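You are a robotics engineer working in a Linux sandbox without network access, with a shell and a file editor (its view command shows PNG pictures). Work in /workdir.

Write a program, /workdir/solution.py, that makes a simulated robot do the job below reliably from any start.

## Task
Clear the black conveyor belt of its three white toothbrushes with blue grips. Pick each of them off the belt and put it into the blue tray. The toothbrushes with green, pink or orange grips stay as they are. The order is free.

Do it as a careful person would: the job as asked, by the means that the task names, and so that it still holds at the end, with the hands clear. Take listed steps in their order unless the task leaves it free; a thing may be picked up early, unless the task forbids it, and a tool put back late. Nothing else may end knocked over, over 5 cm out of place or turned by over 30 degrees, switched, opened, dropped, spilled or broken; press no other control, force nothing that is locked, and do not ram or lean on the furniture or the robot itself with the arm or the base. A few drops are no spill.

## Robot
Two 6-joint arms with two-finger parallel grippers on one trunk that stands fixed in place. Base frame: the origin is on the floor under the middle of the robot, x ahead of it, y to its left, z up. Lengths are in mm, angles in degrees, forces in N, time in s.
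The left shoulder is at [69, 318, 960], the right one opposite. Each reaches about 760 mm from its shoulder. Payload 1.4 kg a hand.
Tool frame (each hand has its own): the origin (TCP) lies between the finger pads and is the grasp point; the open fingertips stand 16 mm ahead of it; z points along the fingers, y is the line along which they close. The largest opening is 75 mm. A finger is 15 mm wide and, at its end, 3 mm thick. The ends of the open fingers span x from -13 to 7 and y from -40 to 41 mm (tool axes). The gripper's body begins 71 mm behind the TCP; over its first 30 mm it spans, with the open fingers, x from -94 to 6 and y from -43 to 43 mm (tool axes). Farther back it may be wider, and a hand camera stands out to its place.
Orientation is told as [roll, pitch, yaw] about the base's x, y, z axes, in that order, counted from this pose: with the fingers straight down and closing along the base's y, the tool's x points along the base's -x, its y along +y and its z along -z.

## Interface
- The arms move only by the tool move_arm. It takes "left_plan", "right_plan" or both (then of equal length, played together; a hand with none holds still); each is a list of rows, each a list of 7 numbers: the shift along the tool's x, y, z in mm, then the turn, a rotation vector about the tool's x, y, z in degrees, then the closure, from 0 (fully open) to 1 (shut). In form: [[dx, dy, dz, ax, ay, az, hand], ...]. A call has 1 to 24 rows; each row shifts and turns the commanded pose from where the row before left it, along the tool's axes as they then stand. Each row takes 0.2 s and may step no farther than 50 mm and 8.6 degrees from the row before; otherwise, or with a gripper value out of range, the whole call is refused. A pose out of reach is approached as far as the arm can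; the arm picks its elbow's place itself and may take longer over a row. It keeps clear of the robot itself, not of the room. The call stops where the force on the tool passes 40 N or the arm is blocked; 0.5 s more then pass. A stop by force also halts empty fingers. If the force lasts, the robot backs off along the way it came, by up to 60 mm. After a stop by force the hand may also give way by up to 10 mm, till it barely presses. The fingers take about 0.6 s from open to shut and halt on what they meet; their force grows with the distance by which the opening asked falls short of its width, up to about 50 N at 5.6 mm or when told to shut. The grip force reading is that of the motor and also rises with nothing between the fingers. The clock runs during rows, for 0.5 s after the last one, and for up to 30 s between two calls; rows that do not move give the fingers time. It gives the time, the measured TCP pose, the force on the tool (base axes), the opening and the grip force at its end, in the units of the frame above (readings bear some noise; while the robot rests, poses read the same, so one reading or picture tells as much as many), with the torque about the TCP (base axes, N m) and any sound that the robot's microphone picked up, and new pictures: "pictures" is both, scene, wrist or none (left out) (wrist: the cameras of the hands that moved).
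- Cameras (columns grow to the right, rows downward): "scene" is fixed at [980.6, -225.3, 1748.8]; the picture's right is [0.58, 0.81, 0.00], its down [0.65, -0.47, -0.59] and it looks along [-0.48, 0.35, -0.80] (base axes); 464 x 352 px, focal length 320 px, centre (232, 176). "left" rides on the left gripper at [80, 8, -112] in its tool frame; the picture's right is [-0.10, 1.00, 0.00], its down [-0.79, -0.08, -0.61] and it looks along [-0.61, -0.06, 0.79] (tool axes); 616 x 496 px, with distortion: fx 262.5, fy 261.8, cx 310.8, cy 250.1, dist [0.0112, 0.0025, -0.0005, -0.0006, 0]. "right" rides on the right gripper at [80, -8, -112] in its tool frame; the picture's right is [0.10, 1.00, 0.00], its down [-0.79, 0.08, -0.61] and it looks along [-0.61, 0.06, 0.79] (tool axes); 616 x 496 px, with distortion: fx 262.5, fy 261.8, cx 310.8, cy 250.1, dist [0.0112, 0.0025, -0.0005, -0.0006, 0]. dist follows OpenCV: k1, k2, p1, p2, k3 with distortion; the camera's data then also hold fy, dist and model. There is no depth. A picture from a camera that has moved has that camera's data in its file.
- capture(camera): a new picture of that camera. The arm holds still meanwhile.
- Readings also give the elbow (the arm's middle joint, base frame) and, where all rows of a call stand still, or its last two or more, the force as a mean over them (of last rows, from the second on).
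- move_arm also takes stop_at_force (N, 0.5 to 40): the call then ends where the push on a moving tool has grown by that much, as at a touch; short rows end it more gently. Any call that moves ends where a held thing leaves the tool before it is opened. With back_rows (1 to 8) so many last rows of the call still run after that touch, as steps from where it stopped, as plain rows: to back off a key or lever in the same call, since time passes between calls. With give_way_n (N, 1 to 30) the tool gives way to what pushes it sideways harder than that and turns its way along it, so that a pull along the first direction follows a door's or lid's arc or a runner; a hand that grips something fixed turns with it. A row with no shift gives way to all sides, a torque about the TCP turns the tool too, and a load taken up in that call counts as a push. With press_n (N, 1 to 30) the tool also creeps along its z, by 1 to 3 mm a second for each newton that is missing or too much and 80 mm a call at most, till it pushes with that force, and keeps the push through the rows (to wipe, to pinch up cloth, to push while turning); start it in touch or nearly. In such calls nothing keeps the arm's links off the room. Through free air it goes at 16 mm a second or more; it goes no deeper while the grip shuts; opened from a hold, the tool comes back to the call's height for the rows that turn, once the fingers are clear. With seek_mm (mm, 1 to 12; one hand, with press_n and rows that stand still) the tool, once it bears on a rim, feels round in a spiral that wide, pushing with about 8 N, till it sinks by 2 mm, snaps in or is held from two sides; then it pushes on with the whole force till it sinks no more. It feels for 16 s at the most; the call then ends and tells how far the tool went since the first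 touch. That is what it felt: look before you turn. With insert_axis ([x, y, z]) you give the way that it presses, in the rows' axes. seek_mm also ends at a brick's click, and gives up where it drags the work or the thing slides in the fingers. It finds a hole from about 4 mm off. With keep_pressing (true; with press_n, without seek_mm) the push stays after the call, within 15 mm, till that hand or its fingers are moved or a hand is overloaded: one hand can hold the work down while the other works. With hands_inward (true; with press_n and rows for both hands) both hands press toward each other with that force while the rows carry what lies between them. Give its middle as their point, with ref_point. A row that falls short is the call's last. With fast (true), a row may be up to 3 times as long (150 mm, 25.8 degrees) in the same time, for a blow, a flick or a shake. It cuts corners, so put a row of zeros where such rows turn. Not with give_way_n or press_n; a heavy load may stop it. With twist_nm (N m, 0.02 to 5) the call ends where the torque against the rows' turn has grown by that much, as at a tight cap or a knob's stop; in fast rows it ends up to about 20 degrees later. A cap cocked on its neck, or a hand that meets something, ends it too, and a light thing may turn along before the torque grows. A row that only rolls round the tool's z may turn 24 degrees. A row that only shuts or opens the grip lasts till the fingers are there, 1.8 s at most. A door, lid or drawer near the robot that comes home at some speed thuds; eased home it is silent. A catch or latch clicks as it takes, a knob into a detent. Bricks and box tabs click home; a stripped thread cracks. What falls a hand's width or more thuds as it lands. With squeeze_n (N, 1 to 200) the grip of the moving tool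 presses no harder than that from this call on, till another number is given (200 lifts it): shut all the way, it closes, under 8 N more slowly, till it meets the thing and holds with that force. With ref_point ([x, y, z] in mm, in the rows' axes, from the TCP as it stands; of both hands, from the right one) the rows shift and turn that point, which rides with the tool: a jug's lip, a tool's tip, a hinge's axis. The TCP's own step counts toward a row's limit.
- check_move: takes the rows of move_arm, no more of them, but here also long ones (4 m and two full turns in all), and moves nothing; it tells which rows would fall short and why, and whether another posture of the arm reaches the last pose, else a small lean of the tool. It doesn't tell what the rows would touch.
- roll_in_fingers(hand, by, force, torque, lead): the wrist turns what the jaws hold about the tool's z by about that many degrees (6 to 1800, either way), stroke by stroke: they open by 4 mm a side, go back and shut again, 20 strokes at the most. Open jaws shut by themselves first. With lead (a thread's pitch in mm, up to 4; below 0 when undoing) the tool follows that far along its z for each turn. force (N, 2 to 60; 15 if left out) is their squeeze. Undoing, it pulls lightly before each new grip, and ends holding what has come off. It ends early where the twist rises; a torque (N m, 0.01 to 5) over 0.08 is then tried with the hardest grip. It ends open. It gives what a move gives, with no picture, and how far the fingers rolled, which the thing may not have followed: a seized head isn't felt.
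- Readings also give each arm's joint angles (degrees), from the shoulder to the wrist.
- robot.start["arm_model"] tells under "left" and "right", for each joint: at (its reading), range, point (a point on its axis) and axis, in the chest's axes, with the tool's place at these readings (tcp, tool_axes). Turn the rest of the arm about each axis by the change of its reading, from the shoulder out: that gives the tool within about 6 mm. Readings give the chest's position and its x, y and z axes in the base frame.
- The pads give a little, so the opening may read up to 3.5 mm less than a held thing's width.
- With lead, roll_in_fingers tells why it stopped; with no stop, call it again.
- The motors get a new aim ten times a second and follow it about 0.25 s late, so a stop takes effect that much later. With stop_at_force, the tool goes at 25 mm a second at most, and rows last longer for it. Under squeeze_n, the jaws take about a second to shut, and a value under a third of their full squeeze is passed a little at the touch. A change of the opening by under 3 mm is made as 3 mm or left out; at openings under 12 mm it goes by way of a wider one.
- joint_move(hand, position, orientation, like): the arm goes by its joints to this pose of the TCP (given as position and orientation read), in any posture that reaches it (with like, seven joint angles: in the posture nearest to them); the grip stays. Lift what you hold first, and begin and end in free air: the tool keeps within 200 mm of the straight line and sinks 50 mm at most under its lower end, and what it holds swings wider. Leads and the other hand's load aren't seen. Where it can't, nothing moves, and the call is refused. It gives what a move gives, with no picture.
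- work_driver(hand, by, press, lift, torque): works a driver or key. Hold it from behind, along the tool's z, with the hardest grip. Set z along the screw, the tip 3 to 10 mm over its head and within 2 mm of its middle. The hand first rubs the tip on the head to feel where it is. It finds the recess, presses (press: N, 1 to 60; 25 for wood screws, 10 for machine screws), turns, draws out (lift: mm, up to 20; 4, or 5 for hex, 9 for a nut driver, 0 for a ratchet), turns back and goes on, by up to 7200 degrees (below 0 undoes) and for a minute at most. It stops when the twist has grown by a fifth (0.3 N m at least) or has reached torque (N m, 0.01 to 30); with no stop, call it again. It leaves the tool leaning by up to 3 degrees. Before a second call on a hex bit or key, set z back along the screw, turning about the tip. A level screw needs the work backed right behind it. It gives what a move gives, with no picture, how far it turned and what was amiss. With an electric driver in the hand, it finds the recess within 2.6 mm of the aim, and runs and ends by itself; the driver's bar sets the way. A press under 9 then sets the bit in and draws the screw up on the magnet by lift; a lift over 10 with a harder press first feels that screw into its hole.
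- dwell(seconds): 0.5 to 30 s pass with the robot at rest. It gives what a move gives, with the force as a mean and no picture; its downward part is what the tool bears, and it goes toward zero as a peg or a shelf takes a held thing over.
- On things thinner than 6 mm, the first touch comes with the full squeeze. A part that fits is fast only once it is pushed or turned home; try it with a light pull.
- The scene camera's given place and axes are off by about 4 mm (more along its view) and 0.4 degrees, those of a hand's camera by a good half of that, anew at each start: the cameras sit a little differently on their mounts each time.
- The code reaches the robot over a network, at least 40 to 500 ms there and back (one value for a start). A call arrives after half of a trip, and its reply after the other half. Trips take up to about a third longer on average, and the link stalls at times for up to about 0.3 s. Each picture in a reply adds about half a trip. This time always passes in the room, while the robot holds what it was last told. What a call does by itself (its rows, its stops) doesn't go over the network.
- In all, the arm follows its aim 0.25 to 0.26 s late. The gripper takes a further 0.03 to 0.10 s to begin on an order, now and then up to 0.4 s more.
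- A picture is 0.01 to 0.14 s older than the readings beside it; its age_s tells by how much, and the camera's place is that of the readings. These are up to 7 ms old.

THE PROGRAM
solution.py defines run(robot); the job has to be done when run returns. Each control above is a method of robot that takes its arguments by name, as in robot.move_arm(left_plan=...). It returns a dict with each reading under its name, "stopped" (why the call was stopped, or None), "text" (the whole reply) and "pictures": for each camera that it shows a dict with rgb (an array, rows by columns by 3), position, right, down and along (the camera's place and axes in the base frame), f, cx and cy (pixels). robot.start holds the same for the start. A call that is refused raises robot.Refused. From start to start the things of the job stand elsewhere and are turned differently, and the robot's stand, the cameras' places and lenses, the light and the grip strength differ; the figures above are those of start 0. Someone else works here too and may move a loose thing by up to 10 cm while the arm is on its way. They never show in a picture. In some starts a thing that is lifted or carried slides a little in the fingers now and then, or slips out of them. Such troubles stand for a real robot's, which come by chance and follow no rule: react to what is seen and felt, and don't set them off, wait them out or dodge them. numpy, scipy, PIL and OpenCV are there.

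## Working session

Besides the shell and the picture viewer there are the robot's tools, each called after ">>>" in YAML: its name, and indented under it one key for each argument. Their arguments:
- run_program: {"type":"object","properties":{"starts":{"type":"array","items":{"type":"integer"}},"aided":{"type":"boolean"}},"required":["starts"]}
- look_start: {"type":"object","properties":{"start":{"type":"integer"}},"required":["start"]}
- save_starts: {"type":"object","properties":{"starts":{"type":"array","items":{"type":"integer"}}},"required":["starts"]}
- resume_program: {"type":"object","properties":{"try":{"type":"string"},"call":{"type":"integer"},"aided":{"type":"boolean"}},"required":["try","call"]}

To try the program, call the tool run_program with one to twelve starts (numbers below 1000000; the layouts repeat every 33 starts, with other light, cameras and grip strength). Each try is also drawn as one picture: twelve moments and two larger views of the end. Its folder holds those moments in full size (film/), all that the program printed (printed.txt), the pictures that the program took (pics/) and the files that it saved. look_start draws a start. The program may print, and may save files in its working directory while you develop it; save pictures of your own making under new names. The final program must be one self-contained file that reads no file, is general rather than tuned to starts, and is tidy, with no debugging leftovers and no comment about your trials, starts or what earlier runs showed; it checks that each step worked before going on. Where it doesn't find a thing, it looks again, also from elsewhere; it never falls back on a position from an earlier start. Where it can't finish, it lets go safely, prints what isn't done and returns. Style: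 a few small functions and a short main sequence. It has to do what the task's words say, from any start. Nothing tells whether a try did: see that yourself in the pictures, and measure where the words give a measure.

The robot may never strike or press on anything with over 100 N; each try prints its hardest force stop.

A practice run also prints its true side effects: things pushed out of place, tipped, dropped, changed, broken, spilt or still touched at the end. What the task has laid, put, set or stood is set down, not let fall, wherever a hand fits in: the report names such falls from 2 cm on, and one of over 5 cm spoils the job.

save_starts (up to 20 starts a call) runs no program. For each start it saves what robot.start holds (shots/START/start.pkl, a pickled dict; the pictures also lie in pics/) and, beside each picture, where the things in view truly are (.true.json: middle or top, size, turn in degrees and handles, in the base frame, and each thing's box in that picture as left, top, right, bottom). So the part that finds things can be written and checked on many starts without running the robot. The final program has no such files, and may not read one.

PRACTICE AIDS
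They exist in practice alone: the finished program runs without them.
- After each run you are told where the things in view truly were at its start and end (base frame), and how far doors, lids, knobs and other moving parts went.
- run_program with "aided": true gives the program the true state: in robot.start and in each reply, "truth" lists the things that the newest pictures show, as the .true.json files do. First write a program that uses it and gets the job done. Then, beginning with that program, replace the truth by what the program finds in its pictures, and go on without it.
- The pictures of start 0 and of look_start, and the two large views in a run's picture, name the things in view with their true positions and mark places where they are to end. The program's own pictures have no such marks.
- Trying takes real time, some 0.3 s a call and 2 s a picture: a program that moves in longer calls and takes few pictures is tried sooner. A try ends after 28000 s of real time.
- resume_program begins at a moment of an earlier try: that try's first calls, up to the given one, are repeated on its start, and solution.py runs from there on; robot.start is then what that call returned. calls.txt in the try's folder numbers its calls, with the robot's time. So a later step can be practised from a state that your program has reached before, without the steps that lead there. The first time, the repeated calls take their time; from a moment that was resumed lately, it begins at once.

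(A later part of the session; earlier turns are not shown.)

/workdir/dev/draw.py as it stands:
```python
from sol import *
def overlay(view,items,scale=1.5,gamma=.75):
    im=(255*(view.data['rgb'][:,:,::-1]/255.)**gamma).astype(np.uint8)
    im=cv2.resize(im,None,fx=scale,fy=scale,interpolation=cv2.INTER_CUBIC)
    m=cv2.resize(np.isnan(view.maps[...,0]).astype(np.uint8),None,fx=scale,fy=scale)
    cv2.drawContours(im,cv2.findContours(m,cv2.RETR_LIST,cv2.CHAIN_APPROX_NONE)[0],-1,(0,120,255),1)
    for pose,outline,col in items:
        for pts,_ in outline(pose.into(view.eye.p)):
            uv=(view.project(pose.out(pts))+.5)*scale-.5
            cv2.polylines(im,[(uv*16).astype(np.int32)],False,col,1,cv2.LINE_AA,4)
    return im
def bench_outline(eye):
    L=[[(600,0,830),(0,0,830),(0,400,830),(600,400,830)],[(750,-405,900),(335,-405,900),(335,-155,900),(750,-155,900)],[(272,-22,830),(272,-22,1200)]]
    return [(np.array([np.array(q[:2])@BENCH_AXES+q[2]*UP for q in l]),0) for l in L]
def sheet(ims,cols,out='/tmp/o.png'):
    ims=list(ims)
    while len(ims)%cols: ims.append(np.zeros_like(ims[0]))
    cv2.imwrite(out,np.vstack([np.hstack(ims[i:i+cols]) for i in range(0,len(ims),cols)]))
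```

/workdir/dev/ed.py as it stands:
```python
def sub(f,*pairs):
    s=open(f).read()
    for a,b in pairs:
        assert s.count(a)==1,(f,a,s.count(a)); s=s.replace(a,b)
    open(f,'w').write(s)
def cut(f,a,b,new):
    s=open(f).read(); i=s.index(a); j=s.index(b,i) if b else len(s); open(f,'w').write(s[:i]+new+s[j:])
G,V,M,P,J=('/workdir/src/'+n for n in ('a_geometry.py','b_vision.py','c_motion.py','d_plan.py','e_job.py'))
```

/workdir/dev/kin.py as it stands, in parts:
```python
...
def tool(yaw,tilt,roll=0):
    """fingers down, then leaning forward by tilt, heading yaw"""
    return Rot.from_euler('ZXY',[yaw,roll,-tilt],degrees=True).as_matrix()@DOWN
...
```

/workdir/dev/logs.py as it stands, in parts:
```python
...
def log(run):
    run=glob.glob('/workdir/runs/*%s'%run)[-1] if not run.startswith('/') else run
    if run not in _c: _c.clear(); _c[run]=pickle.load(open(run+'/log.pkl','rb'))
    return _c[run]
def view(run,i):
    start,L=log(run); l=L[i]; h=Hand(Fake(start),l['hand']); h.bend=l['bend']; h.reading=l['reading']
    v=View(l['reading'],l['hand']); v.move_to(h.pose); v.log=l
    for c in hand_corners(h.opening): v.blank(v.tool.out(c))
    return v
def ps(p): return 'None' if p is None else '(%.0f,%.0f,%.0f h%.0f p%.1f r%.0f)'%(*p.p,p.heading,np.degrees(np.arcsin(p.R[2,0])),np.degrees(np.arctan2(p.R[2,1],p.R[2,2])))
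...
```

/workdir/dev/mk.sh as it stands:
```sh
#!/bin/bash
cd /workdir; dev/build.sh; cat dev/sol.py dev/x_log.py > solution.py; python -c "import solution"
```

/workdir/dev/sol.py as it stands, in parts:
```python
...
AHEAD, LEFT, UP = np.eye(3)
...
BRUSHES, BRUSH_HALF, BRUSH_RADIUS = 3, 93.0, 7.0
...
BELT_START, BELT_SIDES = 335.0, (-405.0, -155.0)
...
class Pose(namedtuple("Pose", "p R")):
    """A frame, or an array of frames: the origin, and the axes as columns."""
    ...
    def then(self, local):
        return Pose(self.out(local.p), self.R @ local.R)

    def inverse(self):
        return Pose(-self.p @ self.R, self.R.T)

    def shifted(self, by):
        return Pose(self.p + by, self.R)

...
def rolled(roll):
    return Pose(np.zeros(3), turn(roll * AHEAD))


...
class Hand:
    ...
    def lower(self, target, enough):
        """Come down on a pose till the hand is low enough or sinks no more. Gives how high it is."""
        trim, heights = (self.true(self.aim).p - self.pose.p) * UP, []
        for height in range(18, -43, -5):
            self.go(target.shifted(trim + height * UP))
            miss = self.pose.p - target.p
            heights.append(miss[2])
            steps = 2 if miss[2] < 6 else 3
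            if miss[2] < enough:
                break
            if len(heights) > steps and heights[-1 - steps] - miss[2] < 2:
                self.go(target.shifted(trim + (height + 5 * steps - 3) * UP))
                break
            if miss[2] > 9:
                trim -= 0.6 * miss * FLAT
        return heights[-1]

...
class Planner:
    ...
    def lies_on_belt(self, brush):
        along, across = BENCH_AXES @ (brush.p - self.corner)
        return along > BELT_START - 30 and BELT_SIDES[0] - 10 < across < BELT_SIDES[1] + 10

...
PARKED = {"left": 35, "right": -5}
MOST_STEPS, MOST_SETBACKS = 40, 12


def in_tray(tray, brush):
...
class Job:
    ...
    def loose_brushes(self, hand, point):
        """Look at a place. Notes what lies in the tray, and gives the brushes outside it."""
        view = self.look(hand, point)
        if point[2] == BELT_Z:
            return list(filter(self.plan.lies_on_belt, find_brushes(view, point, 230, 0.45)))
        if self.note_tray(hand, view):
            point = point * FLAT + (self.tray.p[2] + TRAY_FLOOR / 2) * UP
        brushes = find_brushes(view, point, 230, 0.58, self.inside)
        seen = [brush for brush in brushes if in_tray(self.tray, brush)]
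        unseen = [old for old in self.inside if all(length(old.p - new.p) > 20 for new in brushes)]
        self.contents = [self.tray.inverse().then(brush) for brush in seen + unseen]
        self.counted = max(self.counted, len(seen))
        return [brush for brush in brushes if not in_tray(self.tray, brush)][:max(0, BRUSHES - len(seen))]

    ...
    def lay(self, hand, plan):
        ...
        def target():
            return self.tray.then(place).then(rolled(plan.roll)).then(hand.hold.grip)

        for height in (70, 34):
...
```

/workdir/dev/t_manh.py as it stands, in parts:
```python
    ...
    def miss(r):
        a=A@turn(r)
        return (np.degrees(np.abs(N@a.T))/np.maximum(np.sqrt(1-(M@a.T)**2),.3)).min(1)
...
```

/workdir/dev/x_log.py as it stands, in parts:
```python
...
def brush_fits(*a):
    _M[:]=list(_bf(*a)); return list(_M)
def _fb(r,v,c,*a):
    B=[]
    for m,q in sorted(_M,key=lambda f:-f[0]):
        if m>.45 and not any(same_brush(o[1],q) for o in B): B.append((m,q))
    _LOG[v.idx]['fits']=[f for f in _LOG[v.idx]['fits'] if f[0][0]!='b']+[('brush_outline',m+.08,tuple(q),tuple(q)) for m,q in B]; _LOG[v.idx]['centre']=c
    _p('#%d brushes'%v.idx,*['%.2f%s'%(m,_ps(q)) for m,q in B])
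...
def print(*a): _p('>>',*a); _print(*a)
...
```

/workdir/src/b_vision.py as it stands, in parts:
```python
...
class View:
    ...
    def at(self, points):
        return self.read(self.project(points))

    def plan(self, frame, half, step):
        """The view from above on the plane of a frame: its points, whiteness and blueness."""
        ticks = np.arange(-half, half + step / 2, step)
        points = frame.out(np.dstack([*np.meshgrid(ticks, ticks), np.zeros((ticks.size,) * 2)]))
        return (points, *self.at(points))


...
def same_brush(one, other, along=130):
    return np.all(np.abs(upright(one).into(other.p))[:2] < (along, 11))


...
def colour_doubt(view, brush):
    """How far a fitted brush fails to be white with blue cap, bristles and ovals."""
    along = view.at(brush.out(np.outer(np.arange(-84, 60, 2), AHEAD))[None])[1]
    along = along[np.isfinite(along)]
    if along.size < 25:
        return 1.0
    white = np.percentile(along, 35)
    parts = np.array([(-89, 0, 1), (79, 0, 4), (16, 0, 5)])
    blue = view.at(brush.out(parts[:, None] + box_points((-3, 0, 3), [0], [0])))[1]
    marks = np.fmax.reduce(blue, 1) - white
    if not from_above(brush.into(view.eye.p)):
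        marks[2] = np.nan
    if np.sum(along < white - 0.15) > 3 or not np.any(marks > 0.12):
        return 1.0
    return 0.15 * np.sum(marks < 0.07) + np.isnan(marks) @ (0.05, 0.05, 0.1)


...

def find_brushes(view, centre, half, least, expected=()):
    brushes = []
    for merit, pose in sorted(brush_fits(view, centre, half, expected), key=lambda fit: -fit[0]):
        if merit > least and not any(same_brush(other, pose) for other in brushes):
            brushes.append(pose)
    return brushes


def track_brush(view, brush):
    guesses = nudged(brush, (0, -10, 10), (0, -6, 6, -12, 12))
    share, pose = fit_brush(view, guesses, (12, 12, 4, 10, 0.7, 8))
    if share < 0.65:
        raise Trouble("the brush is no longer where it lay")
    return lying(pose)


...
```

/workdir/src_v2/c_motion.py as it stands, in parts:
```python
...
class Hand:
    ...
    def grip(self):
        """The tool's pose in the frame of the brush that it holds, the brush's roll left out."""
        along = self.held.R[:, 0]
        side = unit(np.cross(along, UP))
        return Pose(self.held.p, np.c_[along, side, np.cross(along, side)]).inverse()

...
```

View /tmp/o.png

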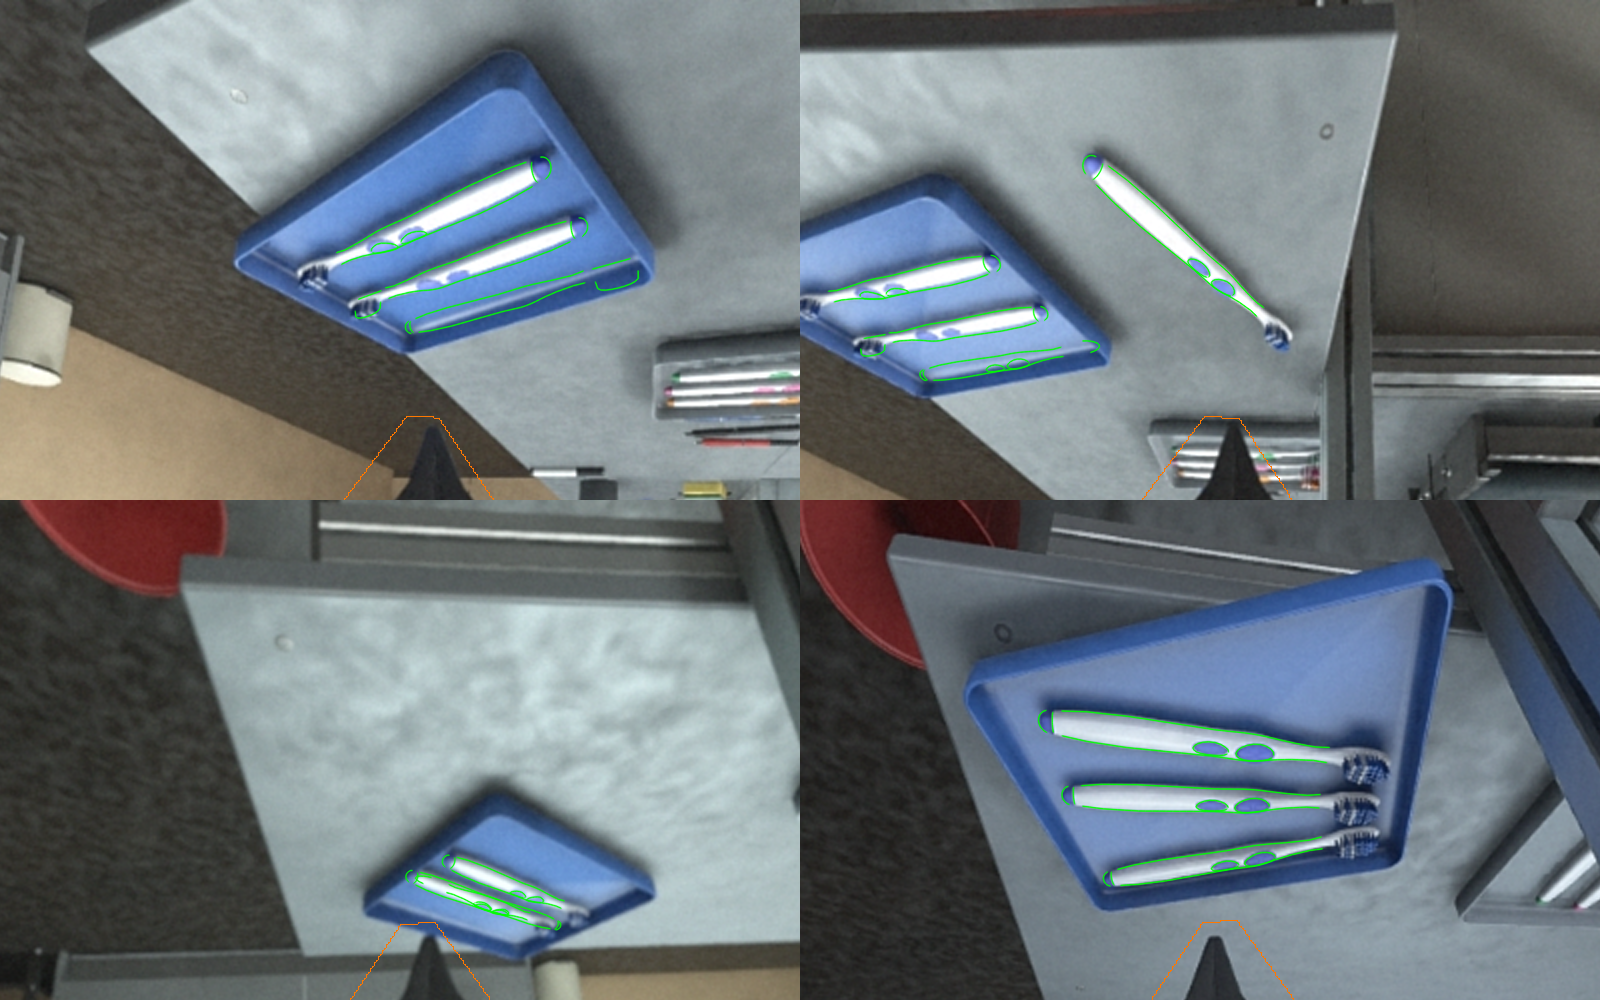

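```bash
cd /workdir && cat > dev/t_white.py <<'EOF'
import sys; sys.path.insert(0,'/workdir/dev')
from logs import *
for run in sys.argv[1:]:
    out=[]
    for i,l in enumerate(log(run)[1]):
        if 'centre' not in l: continue
        v=view(run,i); W,B=v.maps[...,0],v.maps[...,1]
        top=W>np.nanpercentile(W,75); cast=np.median(B[top]); 
        o=[]
        for f in l['fits']:
            if f[0][0]!='b' or f[1]<.62: continue
            p=Pose(*f[3]); w,b=v.at(p.out(np.outer(np.arange(-84,60,2),AHEAD))[None]); 
            o.append('%.0f/%.0f'%(100*(np.nanpercentile(b,35)),100*(np.nanpercentile(w,65)-np.nanpercentile(W,90))))
        if o: out.append('%s%d c%.0f:'%('BT'[int(l['centre'][2]<870)],i,100*cast)+','.join(o))
    print(run,' '.join(out))
EOF
python dev/t_white.py 015_start{33,36,38,41,43,58,62,63} 013_start{1,2,5}
```

```text
015_start33 B4 c-4:-0/28,-0/28,-0/28 T11 c-1:-2/50 T12 c1:0/38 T18 c1:0/34,24/-17 B19 c-3:-0/25,-0/25 T26 c-1:-2/50 T27 c1:0/41,0/41 T33 c1:0/41,0/41,25/-21 B34 c-4:0/29 T41 c-1:-2/47 T42 c1:0/41,0/42,0/41,20/-9
015_start36 B4 c-4:-1/31,-0/29,-1/33 B7 c-4:0/30,-0/32,-1/36 T14 c-4:-2/39 B15 c-4:0/30,-1/35 T21 c-4:-3/39,-2/40 B22 c-4:-1/35 T28 c-4:-3/39,-2/40,-2/40
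015_start38 B4 c-5:-1/33,-5/41,-1/33 T11 c-2:-1/43 B12 c-4:-2/40,-1/35 B14 c-5:-2/42,-1/39 T20 c-2:-1/41,-2/43 B21 c-5:-2/36 T27 c-2:-2/40,-2/42,-1/32
015_start41 B4 c-2:0/29,-0/29,0/27 B8 c-2:-0/35,0/29 T15 c1:0/38 T16 c4:0/28 T22 c4:0/29 B23 c-3:0/30 T30 c1:1/33,0/30 T31 c3:0/28,0/27 T37 c4:0/28,0/28 T41 c1:0/26,0/24 T42 c1:1/32,2/28,6/14
015_start43 B4 c-1:1/28,1/30,1/33 T11 c-1:0/38 T12 c-1:-0/26 T18 c-0:0/36 B19 c-1:1/31,1/34 T26 c-1:0/38 T27 c-2:0/22,-0/22 T33 c-0:0/28,0/28 B34 c-1:1/35 T41 c-1:-0/36,0/38,0/37 T42 c-2:-1/34,-1/34,-1/34 T48 c-0:-0/38,-0/38,-0/38
015_start58 B4 c-1:0/13,0/13,0/13 T11 c-3:-0/37 T12 c-3:-0/23 T18 c-3:0/15 B19 c-2:-0/25,0/24 T26 c-3:-0/26,1/20 T27 c-4:-0/22,-0/22 T36 c-4:-0/22,-1/21 B37 c-2:0/22 T44 c-3:1/17,0/14,1/20
015_start62 B4 c3:0/36,0/36,0/36 T11 c5:4/47 T12 c4:1/40 T18 c4:3/38 B19 c3:0/38,0/37 T26 c5:4/47 T27 c4:3/35,1/41 T33 c4:3/36,3/33 B34 c3:0/39 T41 c5:4/47,13/10 T42 c4:3/31,3/33,1/40 T48 c4:3/36,3/31,3/32
015_start63 B4 c3:0/39,1/35,0/37 B7 c4:-0/49,0/45,0/48 T14 c6:6/42 B15 c3:0/37,0/37 T21 c6:5/52,6/45 B22 c3:0/37 T28 c6:5/53,5/54,7/43
013_start1 B4 c4:3/27,3/27,4/22 T9 c6:4/32 B10 c4:3/28,4/23 T15 c6:3/34,4/33 B16 c4:4/24 B19 c4:4/24 B20 c3:-1/20 B21 c4:2/27 T26 c6:3/32 B28 c3:1/19 B30 c6:-2/18 B32 c6:-4/17 B34 c3:-2/21 T36 c6:3/33 T37 c6:2/33 T39 c2:3/14,3/9 T40 c2:2/14,3/11 T41 c3:3/16,2/19
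013_start2 B4 c-2:-3/39,-1/36,-1/35 T12 c-2:-3/46 B13 c-2:-2/38,-1/36 T18 c-2:-2/49,-3/45 B19 c-2:-1/38 T24 c-2:-2/49,-2/49,-3/44
013_start5 B4 c-1:1/33,-0/36,1/33 T11 c-1:1/35 B12 c-1:-2/39,1/34 B15 c-1:-1/40,1/37 T20 c-1:1/39,5/3 B21 c-1:1/35 T32 c-1:0/38,2/38,-1/39 T33 c1:1/34,3/33,9/4,5/18 T38 c1:4/27,2/37,3/24
```

```bash
cd /workdir && grep -B7 -A8 "came down" runs/015_start58/trace.txt | cut -c1-200; grep -h -A1 "ttray" runs/015_*/trace.txt | grep lower | cut -c1-150
```

```text
[139] #29 track 0.77 [ 0.3 -0.5 -0.2] (541,51,849 h-141 p0 r-1)
[147] lower 1/-2/17.0 1/-2/12.6 1/-1/7.7 1/-1/2.6 2/-0/-2.0 2/-1/-3.5 2/-1/-3.8 2/-1/-3.1 rot [-0.1 -0.8 -0.5] Fz 3.2
[148] width 10.8
[151] lay 1.0 (0,26,11 h180 p-0 r0) roll 20
[153] #31 ttray 0.98 [-7.9  2.5  5.6] (663,-57,841 h54 p0 r-1)
[155] #32 ttray 0.95 [ 2.  -0.2  1.6] (665,-55,843 h54 p0 r-0)
[160] lower -2/2/20.8 -1/1/22.6 1/-1/24.4 2/-3/25.2 0/-0/25.3 rot [ 0.4  0.7 -0.5] Fz -2.4
[160] >> Setback: the brush came down on something
[163] #33 tray 1.00 (667,-58,839 h54 p0 r-1)
[163] lay 1.0 (0,26,11 h180 p-0 r0) roll 20
[165] #34 ttray 0.98 [0.2 6.7 2.6] (661,-54,841 h54 p0 r-0)
[167] #35 ttray 0.98 [ 1.4 -0.7  0.9] (663,-53,842 h54 p0 r0)
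[173] lower -1/-2/25.9 -1/-2/21.2 -1/-1/16.2 -0/-1/12.0 1/0/6.1 1/0/1.2 rot [-0.4 -0.1 -0.2] Fz 1.9
[179] #36 tray 1.00 (667,-58,838 h54 p-0 r-1)
[179] #36 brushes 1.04(645,-48,851 h-132 p0 r6) 0.99(673,-68,852 h54 p0 r-3)
[182] #37 brushes 0.86(624,474,909 h67 p0 r-4)
[87] lower -1/2/26.1 -1/0/19.4 -0/1/14.9 -0/-0/7.5 1/-0/4.8 1/2/3.1 rot [ 1.  -0.4 -0.3] Fz 2.1
[162] lower -1/0/16.3 -1/0/11.8 0/1/7.2 1/2/3.7 rot [ 0.7 -0.4 -0. ] Fz 1.8
[52] lower -2/0/16.9 -1/1/13.4 -1/0/7.2 1/0/4.3 rot [-0.3 -0.3 -0.1] Fz 1.5
[87] lower -3/-2/9.2 -1/1/5.8 0/-0/5.7 2/-1/4.3 rot [-0.5 -1.  -0.1] Fz 1.9
[121] lower -2/0/15.6 -2/1/11.1 -2/1/3.6 rot [-0.   0.3  0.1] Fz -0.4
[44] lower -2/1/14.8 -1/2/12.4 0/-0/7.0 0/1/4.5 rot [ 0.6 -0.1  0.2] Fz 2.1
[85] lower -1/-0/14.6 -0/1/13.7 -0/1/8.6 -0/1/5.6 1/3/4.4 rot [ 1.2 -0.6  0.1] Fz 1.9
[119] lower -3/-1/16.4 -2/-0/10.3 0/1/7.6 1/2/2.9 rot [ 0.5 -0.5  0.1] Fz 1.9
[100] lower -1/2/16.7 -0/0/13.0 0/0/6.9 -1/0/2.3 rot [ 0.3  0.1 -0.1] Fz 1.5
[177] lower -3/0/13.3 -1/-0/13.5 2/0/14.7 -0/1/7.2 0/1/4.0 rot [ 0.1  0.1 -0.1] Fz 0.7
[84] lower -2/0/19.9 -1/1/19.5 -0/-0/14.8 -0/-0/11.7 0/0/8.1 0/1/3.9 rot [ 0.5 -0.5 -0.1] Fz 1.9
[163] lower -2/-2/20.1 -1/-1/20.4 1/2/21.9 -1/-0/13.5 0/1/13.5 0/-0/8.2 1/0/7.0 2/1/2.3 rot [ 0.7 -0.5 -0.1] Fz 2.7
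[239] lower -1/2/21.3 -1/-1/13.7 0/1/13.3 0/1/7.6 1/0/3.2 rot [ 0.8 -0.7 -0.1] Fz 1.5
[85] lower -1/2/20.9 0/1/21.3 1/-1/21.9 -0/1/13.3 1/-1/14.4 1/-1/10.4 -0/-0/4.7 0/-1/3.1 rot [-0.2  0.  -0.3] Fz 1.2
[160] lower -2/2/20.8 -1/1/22.6 1/-1/24.4 2/-3/25.2 0/-0/25.3 rot [ 0.4  0.7 -0.5] Fz -2.4
[173] lower -1/-2/25.9 -1/-2/21.2 -1/-1/16.2 -0/-1/12.0 1/0/6.1 1/0/1.2 rot [-0.4 -0.1 -0.2] Fz 1.9
[216] lower -2/-1/29.5 -1/1/23.8 -0/1/17.6 -0/-0/13.1 -1/-1/9.9 -2/-2/9.4 -2/-3/9.2 -2/-4/8.7 -2/-4/9.7 rot [-3.2  2.2  0.3] Fz 0.5
[82] lower 2/1/15.5 1/-2/16.6 -0/-1/12.4 -0/-0/6.4 -0/-1/3.9 rot [-0.7  0.1 -0.2] Fz 2.2
[160] lower 0/-0/19.9 0/0/16.3 -1/-1/14.2 -1/-0/9.5 -1/-2/8.7 -1/-1/4.8 -1/-3/3.5 rot [-0.8  0.6 -0.1] Fz 1.4
[235] lower -2/-2/21.9 -1/-1/15.9 -0/-1/12.1 0/1/5.9 -0/-0/2.4 rot [-0.4  0.3  0.3] Fz 3.5
[52] lower 1/0/19.8 1/-1/13.1 -0/-0/11.6 -0/1/8.3 -0/0/2.9 rot [0.6 0.  0.2] Fz 2.3
[86] lower -3/-1/19.9 -0/-0/14.1 -0/-0/8.8 0/-0/4.9 0/-0/0.7 rot [-0.7  0.7  0.1] Fz 2.0
[121] lower -2/0/23.4 -1/0/19.4 -0/1/14.0 -0/-0/10.0 -0/-1/5.7 -0/-1/0.5 rot [-0.9  0.7  0.2] Fz 1.5
```

```bash
cd /workdir/dev && python - <<'EOF'
from ed import *
sub(V,('''    if np.sum(along < white - 0.15) > 3 or not np.any(marks > 0.12):''','''    if white > 0.16 or np.sum(along < white - 0.15) > 3 or not np.any(marks > 0.12):'''))
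cut(V,'def find_brushes','def track_brush','''def find_brushes(view, centre, half, least, expected=()):
    """The best fits, leaving out each that a better one hides from the camera."""
    eye, brushes = view.eye.p, []
    for merit, pose in sorted(brush_fits(view, centre, half, expected), key=lambda fit: -fit[0]):
        sight = (pose.p - eye) / (pose.p - eye)[2]
        if merit > least and not any(same_brush(other, pose.shifted(sight * (other.p - pose.p)[2]))
                                     for other in brushes):
            brushes.append(pose)
    return brushes


''')
sub(M,('steps = 2 if miss[2] < 6 else 3','steps = 2 if miss[2] < 6 else 3 if miss[2] < 11 else 5'))
sub(P,('''along > BELT_START - 30 and BELT_SIDES[0] - 10 < across < BELT_SIDES[1] + 10''','''along > BELT_START - 60 and BELT_SIDES[0] - 45 < across < BELT_SIDES[1] + 45'''))
sub(J,('''        self.contents = [self.tray.inverse().then(brush) for brush in seen + unseen]
''','''        kept = seen + unseen[:max(0, len(self.contents) - len(seen))]
        self.contents = [self.tray.inverse().then(brush) for brush in kept]
'''),
('[:max(0, BRUSHES - len(seen))]',''),
('''            return self.tray.then(place).then(rolled(plan.roll)).then(hand.hold.grip)
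''','''            grip = hand.hold.grip
            short = -OVERSHOOT * np.sign(grip.R[0, 2]) * AHEAD
            return self.tray.then(place).then(rolled(plan.roll)).then(grip.shifted(short))
'''),
('''MOST_STEPS, MOST_SETBACKS = 40, 12
''','''MOST_STEPS, MOST_SETBACKS = 40, 12
OVERSHOOT = 3.0  # The soft wrist lets the fingers slide ahead as they touch down.
'''))
sub('x_log.py',("if m>.45 and not any(same_brush(o[1],q) for o in B): B.append((m,q))","if m>.45 and not any(same_brush(o[1],q) for o in B): B.append((m,q))\n    B=[(m if any(q is x for x in r) else -m,q) for m,q in B]"))
EOF
cd ..; dev/mk.sh; python - <<'EOF'
import sys; sys.path.insert(0,'/workdir/dev')
from logs import *
for run,i in (('015_start33',33),('015_start33',42),('015_start41',42),('015_start41',41)):
    v=view(run,i); print([ps(b) for b in find_brushes(v,v.log['centre'],230,.58)])
EOF
```

```text
['(699,-96,838 h-28 p0.0 r-11)', '(725,-53,838 h-29 p0.0 r-11)']
['(530,44,834 h81 p0.0 r-5)']
['(722,-74,829 h13 p0.0 r1)', '(719,-111,829 h13 p0.0 r-0)']
['(720,-67,835 h12 p0.0 r1)', '(716,-102,835 h12 p0.0 r-2)']
```

>>> run_program:
  starts: [72,73,75,77,78,79,80,81,82,83,97,98]

```text
start 72: the program ran to its end; ended at 247 s after 128 calls; force stops 0; side effects: none; picture: runs/016_start72/film.png
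truly, at the start (base frame, mm): blank toothbrush middle [556.0, 561.0, 909.0], turned 41.0 degrees; blue tray middle [505.0, 27.0, 841.0], turned 56.0 degrees; blank toothbrush middle [487.0, 616.0, 909.0], turned 38.0 degrees; blank toothbrush middle [378.0, 640.0, 909.0], turned 50.0 degrees
truly, at the end (base frame, mm): blank toothbrush middle [474.0, -20.0, 843.0], turned -33.0 degrees; blue tray middle [503.0, 24.0, 841.0], turned 57.0 degrees; blank toothbrush middle [493.0, 10.0, 843.0], turned -33.0 degrees; blank toothbrush middle [519.0, 52.0, 843.0], turned -34.0 degrees; blank green-grip toothbrush middle [591.0, 276.0, 843.0], turned 135.0 degrees; grey tray middle [606.0, 288.0, 841.0], turned 45.0 degrees; blank pink-grip toothbrush middle [622.0, 299.0, 843.0], turned 135.0 degrees
Setback: the brush is no longer where it lay
Done: the brushes lie in the blue tray.

start 73: the program ran to its end; ended at 214 s after 122 calls; force stops 0; side effects: none; picture: runs/016_start73/film.png
truly, at the start (base frame, mm): blank toothbrush middle [491.0, 460.0, 909.0], turned -125.0 degrees; blue tray middle [526.0, 21.0, 841.0], turned -82.0 degrees; blank toothbrush middle [481.0, 526.0, 909.0], turned -137.0 degrees; blank toothbrush middle [473.0, 595.0, 909.0], turned 59.0 degrees
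truly, at the end (base frame, mm): blank toothbrush middle [517.0, 81.0, 843.0], turned -173.0 degrees; blue tray middle [528.0, 24.0, 841.0], turned -83.0 degrees; blank toothbrush middle [523.0, 47.0, 843.0], turned -173.0 degrees; blank toothbrush middle [529.0, 9.0, 843.0], turned 7.0 degrees
Done: the brushes lie in the blue tray.

start 75: the program ran to its end; ended at 336 s after 162 calls; force stops 0; side effects: none; picture: runs/016_start75/film.png
truly, at the start (base frame, mm): blank toothbrush middle [577.0, 485.0, 909.0], turned -119.0 degrees; blue tray middle [549.0, 35.0, 841.0], turned -65.0 degrees; blank toothbrush middle [508.0, 538.0, 909.0], turned -121.0 degrees; blank toothbrush middle [415.0, 547.0, 909.0], turned -148.0 degrees
truly, at the end (base frame, mm): blank toothbrush middle [513.0, 86.0, 849.0], turned -154.0 degrees; blue tray middle [550.0, 35.0, 841.0], turned -65.0 degrees; blank toothbrush middle [537.0, 55.0, 843.0], turned -155.0 degrees; blank toothbrush middle [535.0, 19.0, 850.0], turned -158.0 degrees; blank green-grip toothbrush middle [611.0, 296.0, 843.0], turned 135.0 degrees; grey tray middle [626.0, 308.0, 841.0], turned 45.0 degrees
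Setback: the brush is no longer where it lay
Setback: the left hand was stopped: stopped in row 2 (left hand): the held thing left the tool; the commanded pose is now the measured one
Done: the brushes lie in the blue tray.

start 77: the program ran to its end; ended at 336 s after 143 calls; force stops 0; side effects: brush on the floor; picture: runs/016_start77/film.png
truly, at the start (base frame, mm): blank toothbrush middle [508.0, 494.0, 909.0], turned 71.0 degrees; blue tray middle [657.0, -40.0, 841.0], turned 16.0 degrees; blank toothbrush middle [438.0, 523.0, 909.0], turned 45.0 degrees; blank toothbrush middle [419.0, 630.0, 909.0], turned 78.0 degrees
truly, at the end (base frame, mm): blue tray middle [656.0, -41.0, 841.0], turned 16.0 degrees; blank toothbrush middle [678.0, -43.0, 843.0], turned -75.0 degrees; blank toothbrush middle [653.0, -48.0, 843.0], turned -74.0 degrees
Setback: the brush is no longer where it lay
Setback: the left hand was stopped: stopped in row 7 (left hand): the held thing left the tool; the commanded pose is now the measured one
Not done: only 2 of the 3 brushes were seen in the tray.

start 78: the program ran to its end; ended at 239 s after 124 calls; force stops 0; side effects: none; picture: runs/016_start78/film.png
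truly, at the start (base frame, mm): blank toothbrush middle [552.0, 410.0, 909.0], turned 45.0 degrees; blue tray middle [564.0, -4.0, 841.0], turned 153.0 degrees; blank toothbrush middle [501.0, 450.0, 909.0], turned 53.0 degrees; blank toothbrush middle [486.0, 561.0, 909.0], turned 47.0 degrees
truly, at the end (base frame, mm): blank toothbrush middle [535.0, 15.0, 843.0], turned 54.0 degrees; blue tray middle [563.0, -4.0, 841.0], turned 153.0 degrees; blank toothbrush middle [604.0, -28.0, 843.0], turned 64.0 degrees; blank toothbrush middle [568.0, -6.0, 843.0], turned 57.0 degrees
truly, parts that move: printer-side guard door turns from 0 (shut) to 100 (open) degrees: 100 at the start, 100 to 100 on the way, 100 at the end
Done: the brushes lie in the blue tray.

start 79: the program ran to its end; ended at 266 s after 131 calls; force stops 0; side effects: none; picture: runs/016_start79/film.png
truly, at the start (base frame, mm): blank toothbrush middle [509.0, 438.0, 909.0], turned -120.0 degrees; blue tray middle [509.0, 11.0, 841.0], turned -28.0 degrees; blank toothbrush middle [474.0, 488.0, 909.0], turned 45.0 degrees; blank toothbrush middle [400.0, 550.0, 909.0], turned -95.0 degrees; blank green-grip toothbrush middle [622.0, 236.0, 843.0], turned 135.0 degrees; grey tray middle [637.0, 248.0, 841.0], turned 45.0 degrees; blank pink-grip toothbrush middle [653.0, 259.0, 843.0], turned 135.0 degrees; blank orange-grip toothbrush middle [678.0, 288.0, 843.0], turned 134.0 degrees; pen middle [743.0, 333.0, 835.0], turned 129.0 degrees; pen middle [780.0, 391.0, 835.0], turned 142.0 degrees; pen middle [814.0, 446.0, 835.0], turned 125.0 degrees
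truly, at the end (base frame, mm): blank toothbrush middle [457.0, 39.0, 843.0], turned -119.0 degrees; blue tray middle [508.0, 12.0, 841.0], turned -28.0 degrees; blank toothbrush middle [494.0, 22.0, 843.0], turned 60.0 degrees; blank toothbrush middle [529.0, 1.0, 843.0], turned 64.0 degrees
Setback: the brush is no longer where it lay
Done: the brushes lie in the blue tray.

start 80: the program ran to its end; ended at 361 s after 150 calls; force stops 0; side effects: brush on the floor; picture: runs/016_start80/film.png
truly, at the start (base frame, mm): blank toothbrush middle [513.0, 474.0, 909.0], turned -135.0 degrees; blue tray middle [632.0, 10.0, 841.0], turned -125.0 degrees; blank toothbrush middle [491.0, 554.0, 909.0], turned -123.0 degrees; blank toothbrush middle [375.0, 599.0, 909.0], turned 48.0 degrees
truly, at the end (base frame, mm): blue tray middle [634.0, 7.0, 841.0], turned -125.0 degrees; blank toothbrush middle [625.0, -15.0, 843.0], turned 146.0 degrees; blank toothbrush middle [645.0, 12.0, 843.0], turned -35.0 degrees
Setback: the left hand was stopped: stopped in row 10 (left hand): the held thing left the tool; the commanded pose is now the measured one
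Setback: the left hand was stopped: stopped in row 2 (left hand): the held thing left the tool; the commanded pose is now the measured one
Not done: only 2 of the 3 brushes were seen in the tray.

start 81: the program ran to its end; ended at 265 s after 127 calls; force stops 0; side effects: none; picture: runs/016_start81/film.png
truly, at the start (base frame, mm): blank toothbrush middle [548.0, 487.0, 909.0], turned -121.0 degrees; blue tray middle [515.0, -54.0, 841.0], turned 159.0 degrees; blank toothbrush middle [547.0, 591.0, 909.0], turned -135.0 degrees; blank toothbrush middle [466.0, 600.0, 909.0], turned 57.0 degrees
truly, at the end (base frame, mm): blank toothbrush middle [503.0, -51.0, 843.0], turned 69.0 degrees; blue tray middle [513.0, -53.0, 841.0], turned 159.0 degrees; blank toothbrush middle [469.0, -38.0, 843.0], turned 69.0 degrees; blank toothbrush middle [531.0, -60.0, 843.0], turned -112.0 degrees
Setback: the brush is no longer where it lay
Done: the brushes lie in the blue tray.

start 82: the program ran to its end; ended at 228 s after 127 calls; force stops 0; side effects: none; picture: runs/016_start82/film.png
truly, at the start (base frame, mm): blank toothbrush middle [453.0, 549.0, 909.0], turned 38.0 degrees; blue tray middle [576.0, -45.0, 841.0], turned -71.0 degrees; blank toothbrush middle [474.0, 488.0, 909.0], turned 45.0 degrees; blank toothbrush middle [419.0, 597.0, 909.0], turned -127.0 degrees
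truly, at the end (base frame, mm): blank toothbrush middle [580.0, -55.0, 843.0], turned 22.0 degrees; blue tray middle [575.0, -42.0, 841.0], turned -71.0 degrees; blank toothbrush middle [571.0, -21.0, 843.0], turned 21.0 degrees; blank toothbrush middle [554.0, 12.0, 843.0], turned -161.0 degrees; blank green-grip toothbrush middle [610.0, 297.0, 843.0], turned 135.0 degrees
Done: the brushes lie in the blue tray.

start 83: the program ran to its end; ended at 249 s after 123 calls; force stops 0; side effects: none; picture: runs/016_start83/film.png
truly, at the start (base frame, mm): blank toothbrush middle [578.0, 463.0, 909.0], turned -139.0 degrees; blue tray middle [540.0, -52.0, 841.0], turned 166.0 degrees; blank toothbrush middle [489.0, 476.0, 909.0], turned -111.0 degrees; blank toothbrush middle [487.0, 640.0, 909.0], turned 39.0 degrees
truly, at the end (base frame, mm): blank toothbrush middle [481.0, -33.0, 843.0], turned 76.0 degrees; blue tray middle [536.0, -52.0, 841.0], turned 166.0 degrees; blank toothbrush middle [558.0, -57.0, 843.0], turned 76.0 degrees; blank toothbrush middle [515.0, -46.0, 843.0], turned -105.0 degrees
Done: the brushes lie in the blue tray.

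start 97: the program ran to its end; ended at 277 s after 131 calls; force stops 0; side effects: none; picture: runs/016_start97/film.png
truly, at the start (base frame, mm): blank toothbrush middle [552.0, 410.0, 909.0], turned 45.0 degrees; blue tray middle [588.0, -55.0, 841.0], turned -9.0 degrees; blank toothbrush middle [509.0, 453.0, 909.0], turned 45.0 degrees; blank toothbrush middle [484.0, 567.0, 909.0], turned -161.0 degrees
truly, at the end (base frame, mm): blank toothbrush middle [531.0, -43.0, 843.0], turned -100.0 degrees; blue tray middle [586.0, -56.0, 841.0], turned -9.0 degrees; blank toothbrush middle [567.0, -49.0, 843.0], turned -100.0 degrees; blank toothbrush middle [604.0, -56.0, 843.0], turned 80.0 degrees
Done: the brushes lie in the blue tray.

start 98: the program ran to its end; ended at 240 s after 129 calls; force stops 0; side effects: none; picture: runs/016_start98/film.png
truly, at the start (base frame, mm): blank toothbrush middle [506.0, 465.0, 909.0], turned -120.0 degrees; blue tray middle [660.0, -17.0, 841.0], turned -139.0 degrees; blank toothbrush middle [497.0, 542.0, 909.0], turned -133.0 degrees; blank toothbrush middle [383.0, 581.0, 909.0], turned -137.0 degrees
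truly, at the end (base frame, mm): blank toothbrush middle [652.0, -31.0, 843.0], turned 133.0 degrees; blue tray middle [660.0, -19.0, 841.0], turned -138.0 degrees; blank toothbrush middle [670.0, -13.0, 843.0], turned 133.0 degrees; blank toothbrush middle [632.0, -46.0, 843.0], turned 132.0 degrees
Done: the brushes lie in the blue tray.
```

```bash
cd /workdir && for s in 75 77 80; do echo == $s; grep -E -B5 -A5 "STOP" runs/016_start$s/trace.txt | grep -v ">>" | sed -E 's/stopped in (row [0-9]+).*comma[a-z]*/\1/' | cut -c1-190; done; tail -24 runs/016_start75/trace.txt | cut -c1-180
```

```text
== 75
[24] choose left (429,604,908 h-147 p0 r-5) grip(-14,0,10 t-30 r0)
[27] #8 track 0.89 [-1.   3.6  1.6] (432,602,909 h-148 p0 r-1)
[29] #9 track 0.89 [-0.1  2.   0.2] (433,600,909 h-148 p0 r0)
[37] lower -0/4/19.2 -0/1/13.2 0/0/9.3 -0/-0/4.2 0/-1/1.1 1/-1/0.5 1/-1/0.1 1/-1/0.6 rot [ 0.2 -1.   0.3] Fz 2.6
[38] width 11.7
[41] STOP row 2 [(28.0, 0.0), (11.7, 0.0), (11.7, 0.0), (11.7, 0.0), (0.0, 0.0)] [440.3, 609.2, 970.9] [282.0, -318.9, 1020.1]
[44] #11 brushes 0.82(508,540,908 h-120 p0 r4) 0.79(578,488,907 h-117 p0 r7) 0.62(442,600,909 h-151 p0 r-81)
[44] choose left (442,600,909 h-151 p0 r-81) grip(15,0,10 t-25 r0)
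[47] #12 track 0.85 [ 1.2 -1.7  6.5] (444,594,912 h-151 p0 r-90)
[49] #13 track 0.77 [ 1.6 -0.2 -0.6] (442,594,912 h-151 p0 r-63)
== 77
[104] #22 track 0.95 [-7.7 -0.4 -3.5] (505,488,904 h72 p0 r0)
[106] #23 track 0.92 [ 0.3 -0.3 -0.1] (506,488,904 h72 p0 r0)
[115] lower 0/1/20.8 1/0/19.8 0/-1/16.3 -0/-0/11.0 -1/-0/6.4 -0/-0/2.9 0/-0/2.4 1/0/2.0 1/0/2.3 rot [-0.  -1.1 -0. ] Fz 3.2
[116] width 12.4
[119] lay 2.5 (0,42,11 h180 p-0 r0) roll 30
[120] STOP row 7 [(12.4, 0.0), (12.4, 0.0), (12.4, 0.0), (12.4, 0.0), (0.0, 0.0)] [320.9, 394.4, 1008.5] [273.5, -316.4, 1018.4]
[122] #25 brushes
[124] #26 brushes
[126] #27 brushes
[128] #28 brushes
== 80
[58] #13 track 0.88 [ 1.7  0.2 -1.9] (524,469,898 h-134 p0 r2)
[60] #14 track 0.86 [-0.2 -0.1 -0.5] (524,469,898 h-134 p0 r2)
[67] lower 0/1/17.7 1/-0/13.3 -0/0/7.9 0/0/5.3 1/1/4.9 1/1/4.4 1/2/4.8 rot [ 0.1 -1.   0.1] Fz 3.3
[68] width 8.6
[71] lay 1.5 (0,25,11 h-0 p0 r-0) roll -10
[72] STOP row 10 [(8.6, 0.0), (8.6, 0.0), (8.6, 0.0), (8.6, 0.0), (0.0, 0.0)] [265.1, 329.4, 1016.7] [289.4, -321.0, 1023.0]
[74] #16 brushes 0.83(500,552,901 h-123 p0 r5)
[74] choose left (500,552,901 h-123 p0 r5) grip(32,0,9 t-40 r0)
[77] #17 track 0.88 [ 0.7  1.5 -3.2] (501,550,898 h-123 p0 r2)
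[79] #18 track 0.87 [-0.   0.4 -0. ] (501,550,898 h-123 p0 r1)
[86] lower 1/-1/18.7 -1/-1/12.6 0/-0/8.2 0/0/5.2 0/-0/4.9 1/0/4.2 0/0/4.7 rot [-0.1 -1.1 -0.3] Fz 4.6
[87] width 8.6
[90] STOP row 2 [(28.1, 0.0), (8.6, 0.0), (8.6, 0.0), (8.6, 0.0), (0.0, 0.0)] [467.6, 522.5, 955.3] [289.4, -321.1, 1023.0]
[93] #20 brushes 0.84(494,549,901 h-123 p0 r5)
[93] choose left (494,549,901 h-123 p0 r5) grip(27,0,9 t-40 r0)
[96] #21 track 0.89 [ 1.5  2.5 -3. ] (495,546,898 h-123 p0 r2)
[98] #22 track 0.87 [0.7 0.2 0.1] (495,546,899 h-123 p0 r2)
[101] lower 1/3/18.6 -0/1/15.4 -0/1/10.6 1/0/7.8 0/0/2.5 1/1/-0.5 0/1/-1.0 0/0/-1.4 0/1/-0.9 rot [ 0.2 -0.3  0.1] Fz 1.2
[102] width 10.6
[105] lay 0.8 (0,26,11 h180 p0 r0) roll 10
[108] #23 ttray 1.00 [-4.1  4.2  0.5] (546,32,830 h26 p-1 r0)
[110] #24 ttray 1.00 [-0.8 -0.4  0.2] (545,32,830 h26 p-1 r0)
[115] lower -2/1/20.9 -2/0/15.1 -1/-0/10.7 -0/0/6.2 1/-2/1.7 rot [-0.5 -0.2 -0.3] Fz 1.8
[121] #25 tray 0.99 (551,31,830 h26 p-1 r-0)
[121] #25 brushes 1.06(539,51,841 h-154 p0 r7) 0.68(541,8,840 h-149 p0 r9)
[123] #26 brushes 0.80(578,486,907 h-118 p0 r6)
[123] choose left (578,486,907 h-118 p0 r6) grip(2,0,9 t-40 r0)
[126] #27 track 0.87 [ 7.5 -0.1 -0.3] (574,480,907 h-118 p0 r1)
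[128] #28 track 0.85 [-1.8  0.3 -0.6] (575,481,906 h-118 p0 r-1)
[136] lower 1/3/17.2 1/1/11.3 1/0/7.7 0/0/3.0 0/0/1.4 1/0/0.8 2/1/0.5 2/1/0.9 rot [ 0.3 -1.5  0.2] Fz 4.6
[137] width 10.7
[140] lay 0.3 (0,60,11 h180 p-0 r0) roll -10
[143] #30 ttray 0.91 [-9.2  5.9  0.7] (540,32,830 h26 p-1 r0)
[145] #31 held 0.98 grip(4,0,9 t-40 r0) nominal 0.94
[145] #31 tray 0.85 (538,29,831 h26 p-1 r1)
[145] #31 ttray 0.85 [-3.2 -2.3  0.4] (538,29,831 h26 p-1 r0)
[153] lower 1/2/21.7 1/1/18.8 -1/-0/13.9 0/-1/10.4 0/-1/7.0 0/-1/5.1 1/-1/4.6 2/-1/3.8 rot [-0.1 -1.  -0.3] Fz 6.7
[159] #32 tray 0.99 (552,31,829 h26 p-1 r-0)
[159] #32 brushes 1.05(539,51,841 h-154 p0 r8) 0.95(524,78,835 h-150 p0 r7) 0.87(543,8,839 h-150 p0 r-103)
[161] #33 brushes
[162] >> Done: the brushes lie in the blue tray.
```

View /workdir/runs/016_start75/film.png

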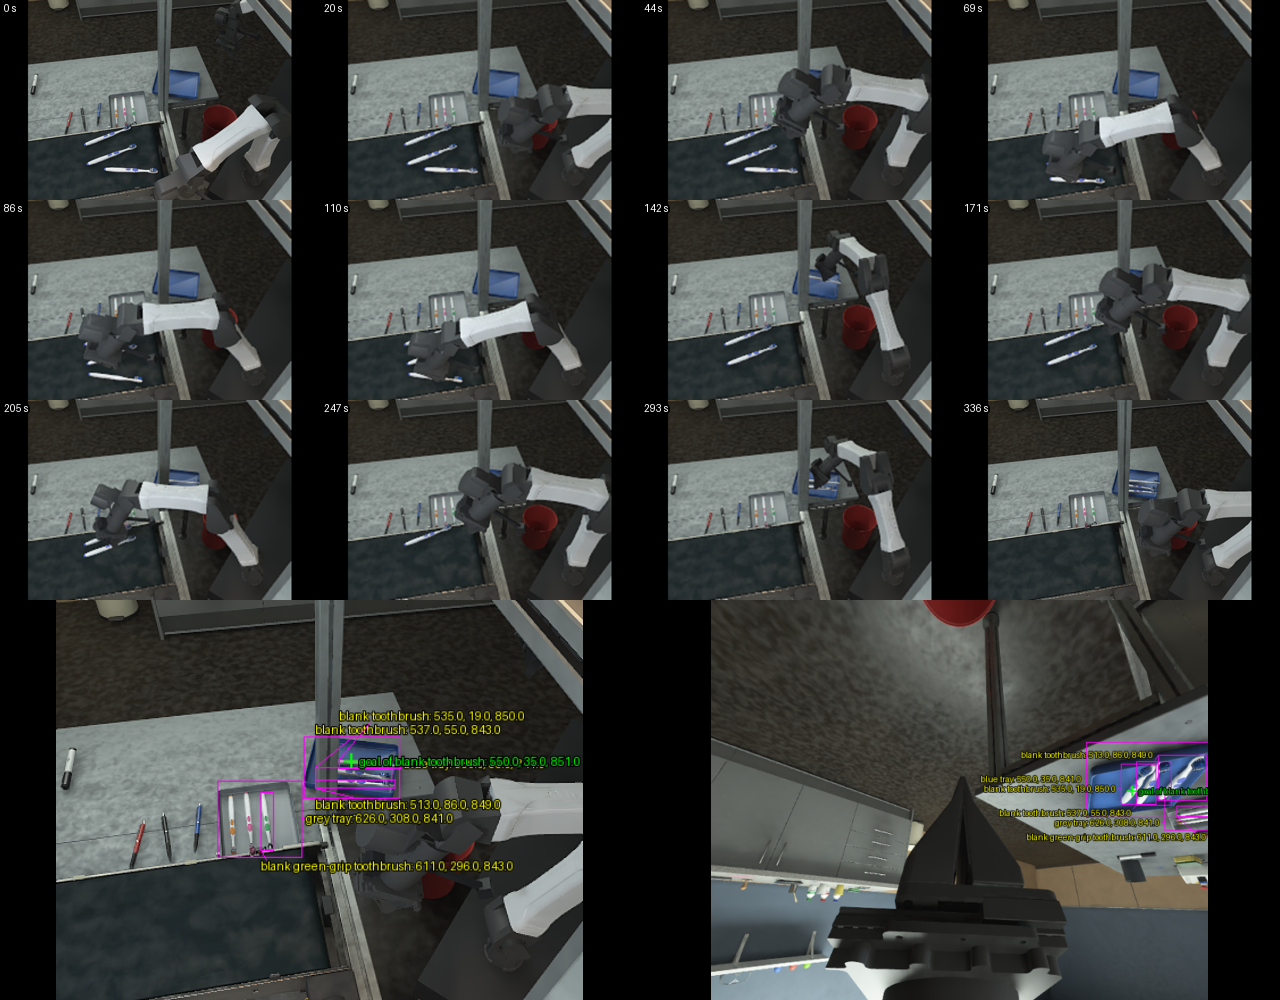

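```bash
cd /workdir && sed -n '/#13 track/,/#19/p' runs/016_start75/trace.txt | cut -c1-170; python - <<'EOF'
import sys; sys.path.insert(0,'/workdir/dev')
from logs import *
ims=[]
run='016_start75'
for i in (14,16,17,30,31,32):
    v=view(run,i)
    items=[(Pose(*f[3]),getattr(sol,f[0]),(0,255,0) if f[1]>.66 else (0,0,255)) for f in v.log['fits'] if f[1]>.5]
    if v.log['held']: items.append((v.tool.then(Pose(*v.log['held']).inverse()),brush_outline,(0,255,255)))
    ims.append(overlay(v,items,1.05,.9)[:380])
sheet(ims,3)
EOF
```

```text
[49] #13 track 0.77 [ 1.6 -0.2 -0.6] (442,594,912 h-151 p0 r-63)
[58] lower -1/2/17.1 0/1/13.6 1/-0/8.8 1/0/6.6 1/1/1.5 1/0/-2.6 1/1/-2.9 1/0/-3.2 1/0/-2.8 rot [ 0.3 -0.7  0.5] Fz 3.8
[59] width 9.8
[65] #15 held 0.80 grip(18,0,8 t-43 r0) nominal 0.40
[65] #15 tray 1.00 (549,31,830 h26 p-1 r-0)
[65] lay 0.3 (-0,-8,11 h180 p0 r0) roll 0
[67] #16 held 0.91 grip(36,0,10 t-31 r0) nominal 0.17
[67] #16 ttray 0.96 [-6.9  3.8  0.3] (541,31,830 h26 p-1 r0)
[69] #17 held 0.89 grip(36,0,10 t-31 r0) nominal 0.38
[69] #17 ttray 0.99 [ 4.2  0.8 -0.2] (545,34,830 h25 p-1 r-0)
[79] lower -3/2/22.6 -3/1/22.0 -2/-0/22.0 0/-2/19.4 1/-3/11.7 1/-3/8.6 2/-3/8.1 2/-3/8.0 3/-4/7.3 3/-4/8.0 rot [-2.1 -1.3 -0.7] Fz 3.4
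[85] #18 tray 0.99 (551,30,830 h26 p-1 r-0)
[85] #18 brushes 0.66(563,24,843 h-149 p0 r-99)
[87] #19 brushes 0.83(509,537,908 h-120 p0 r3) 0.78(579,484,907 h-118 p0 r5)
```

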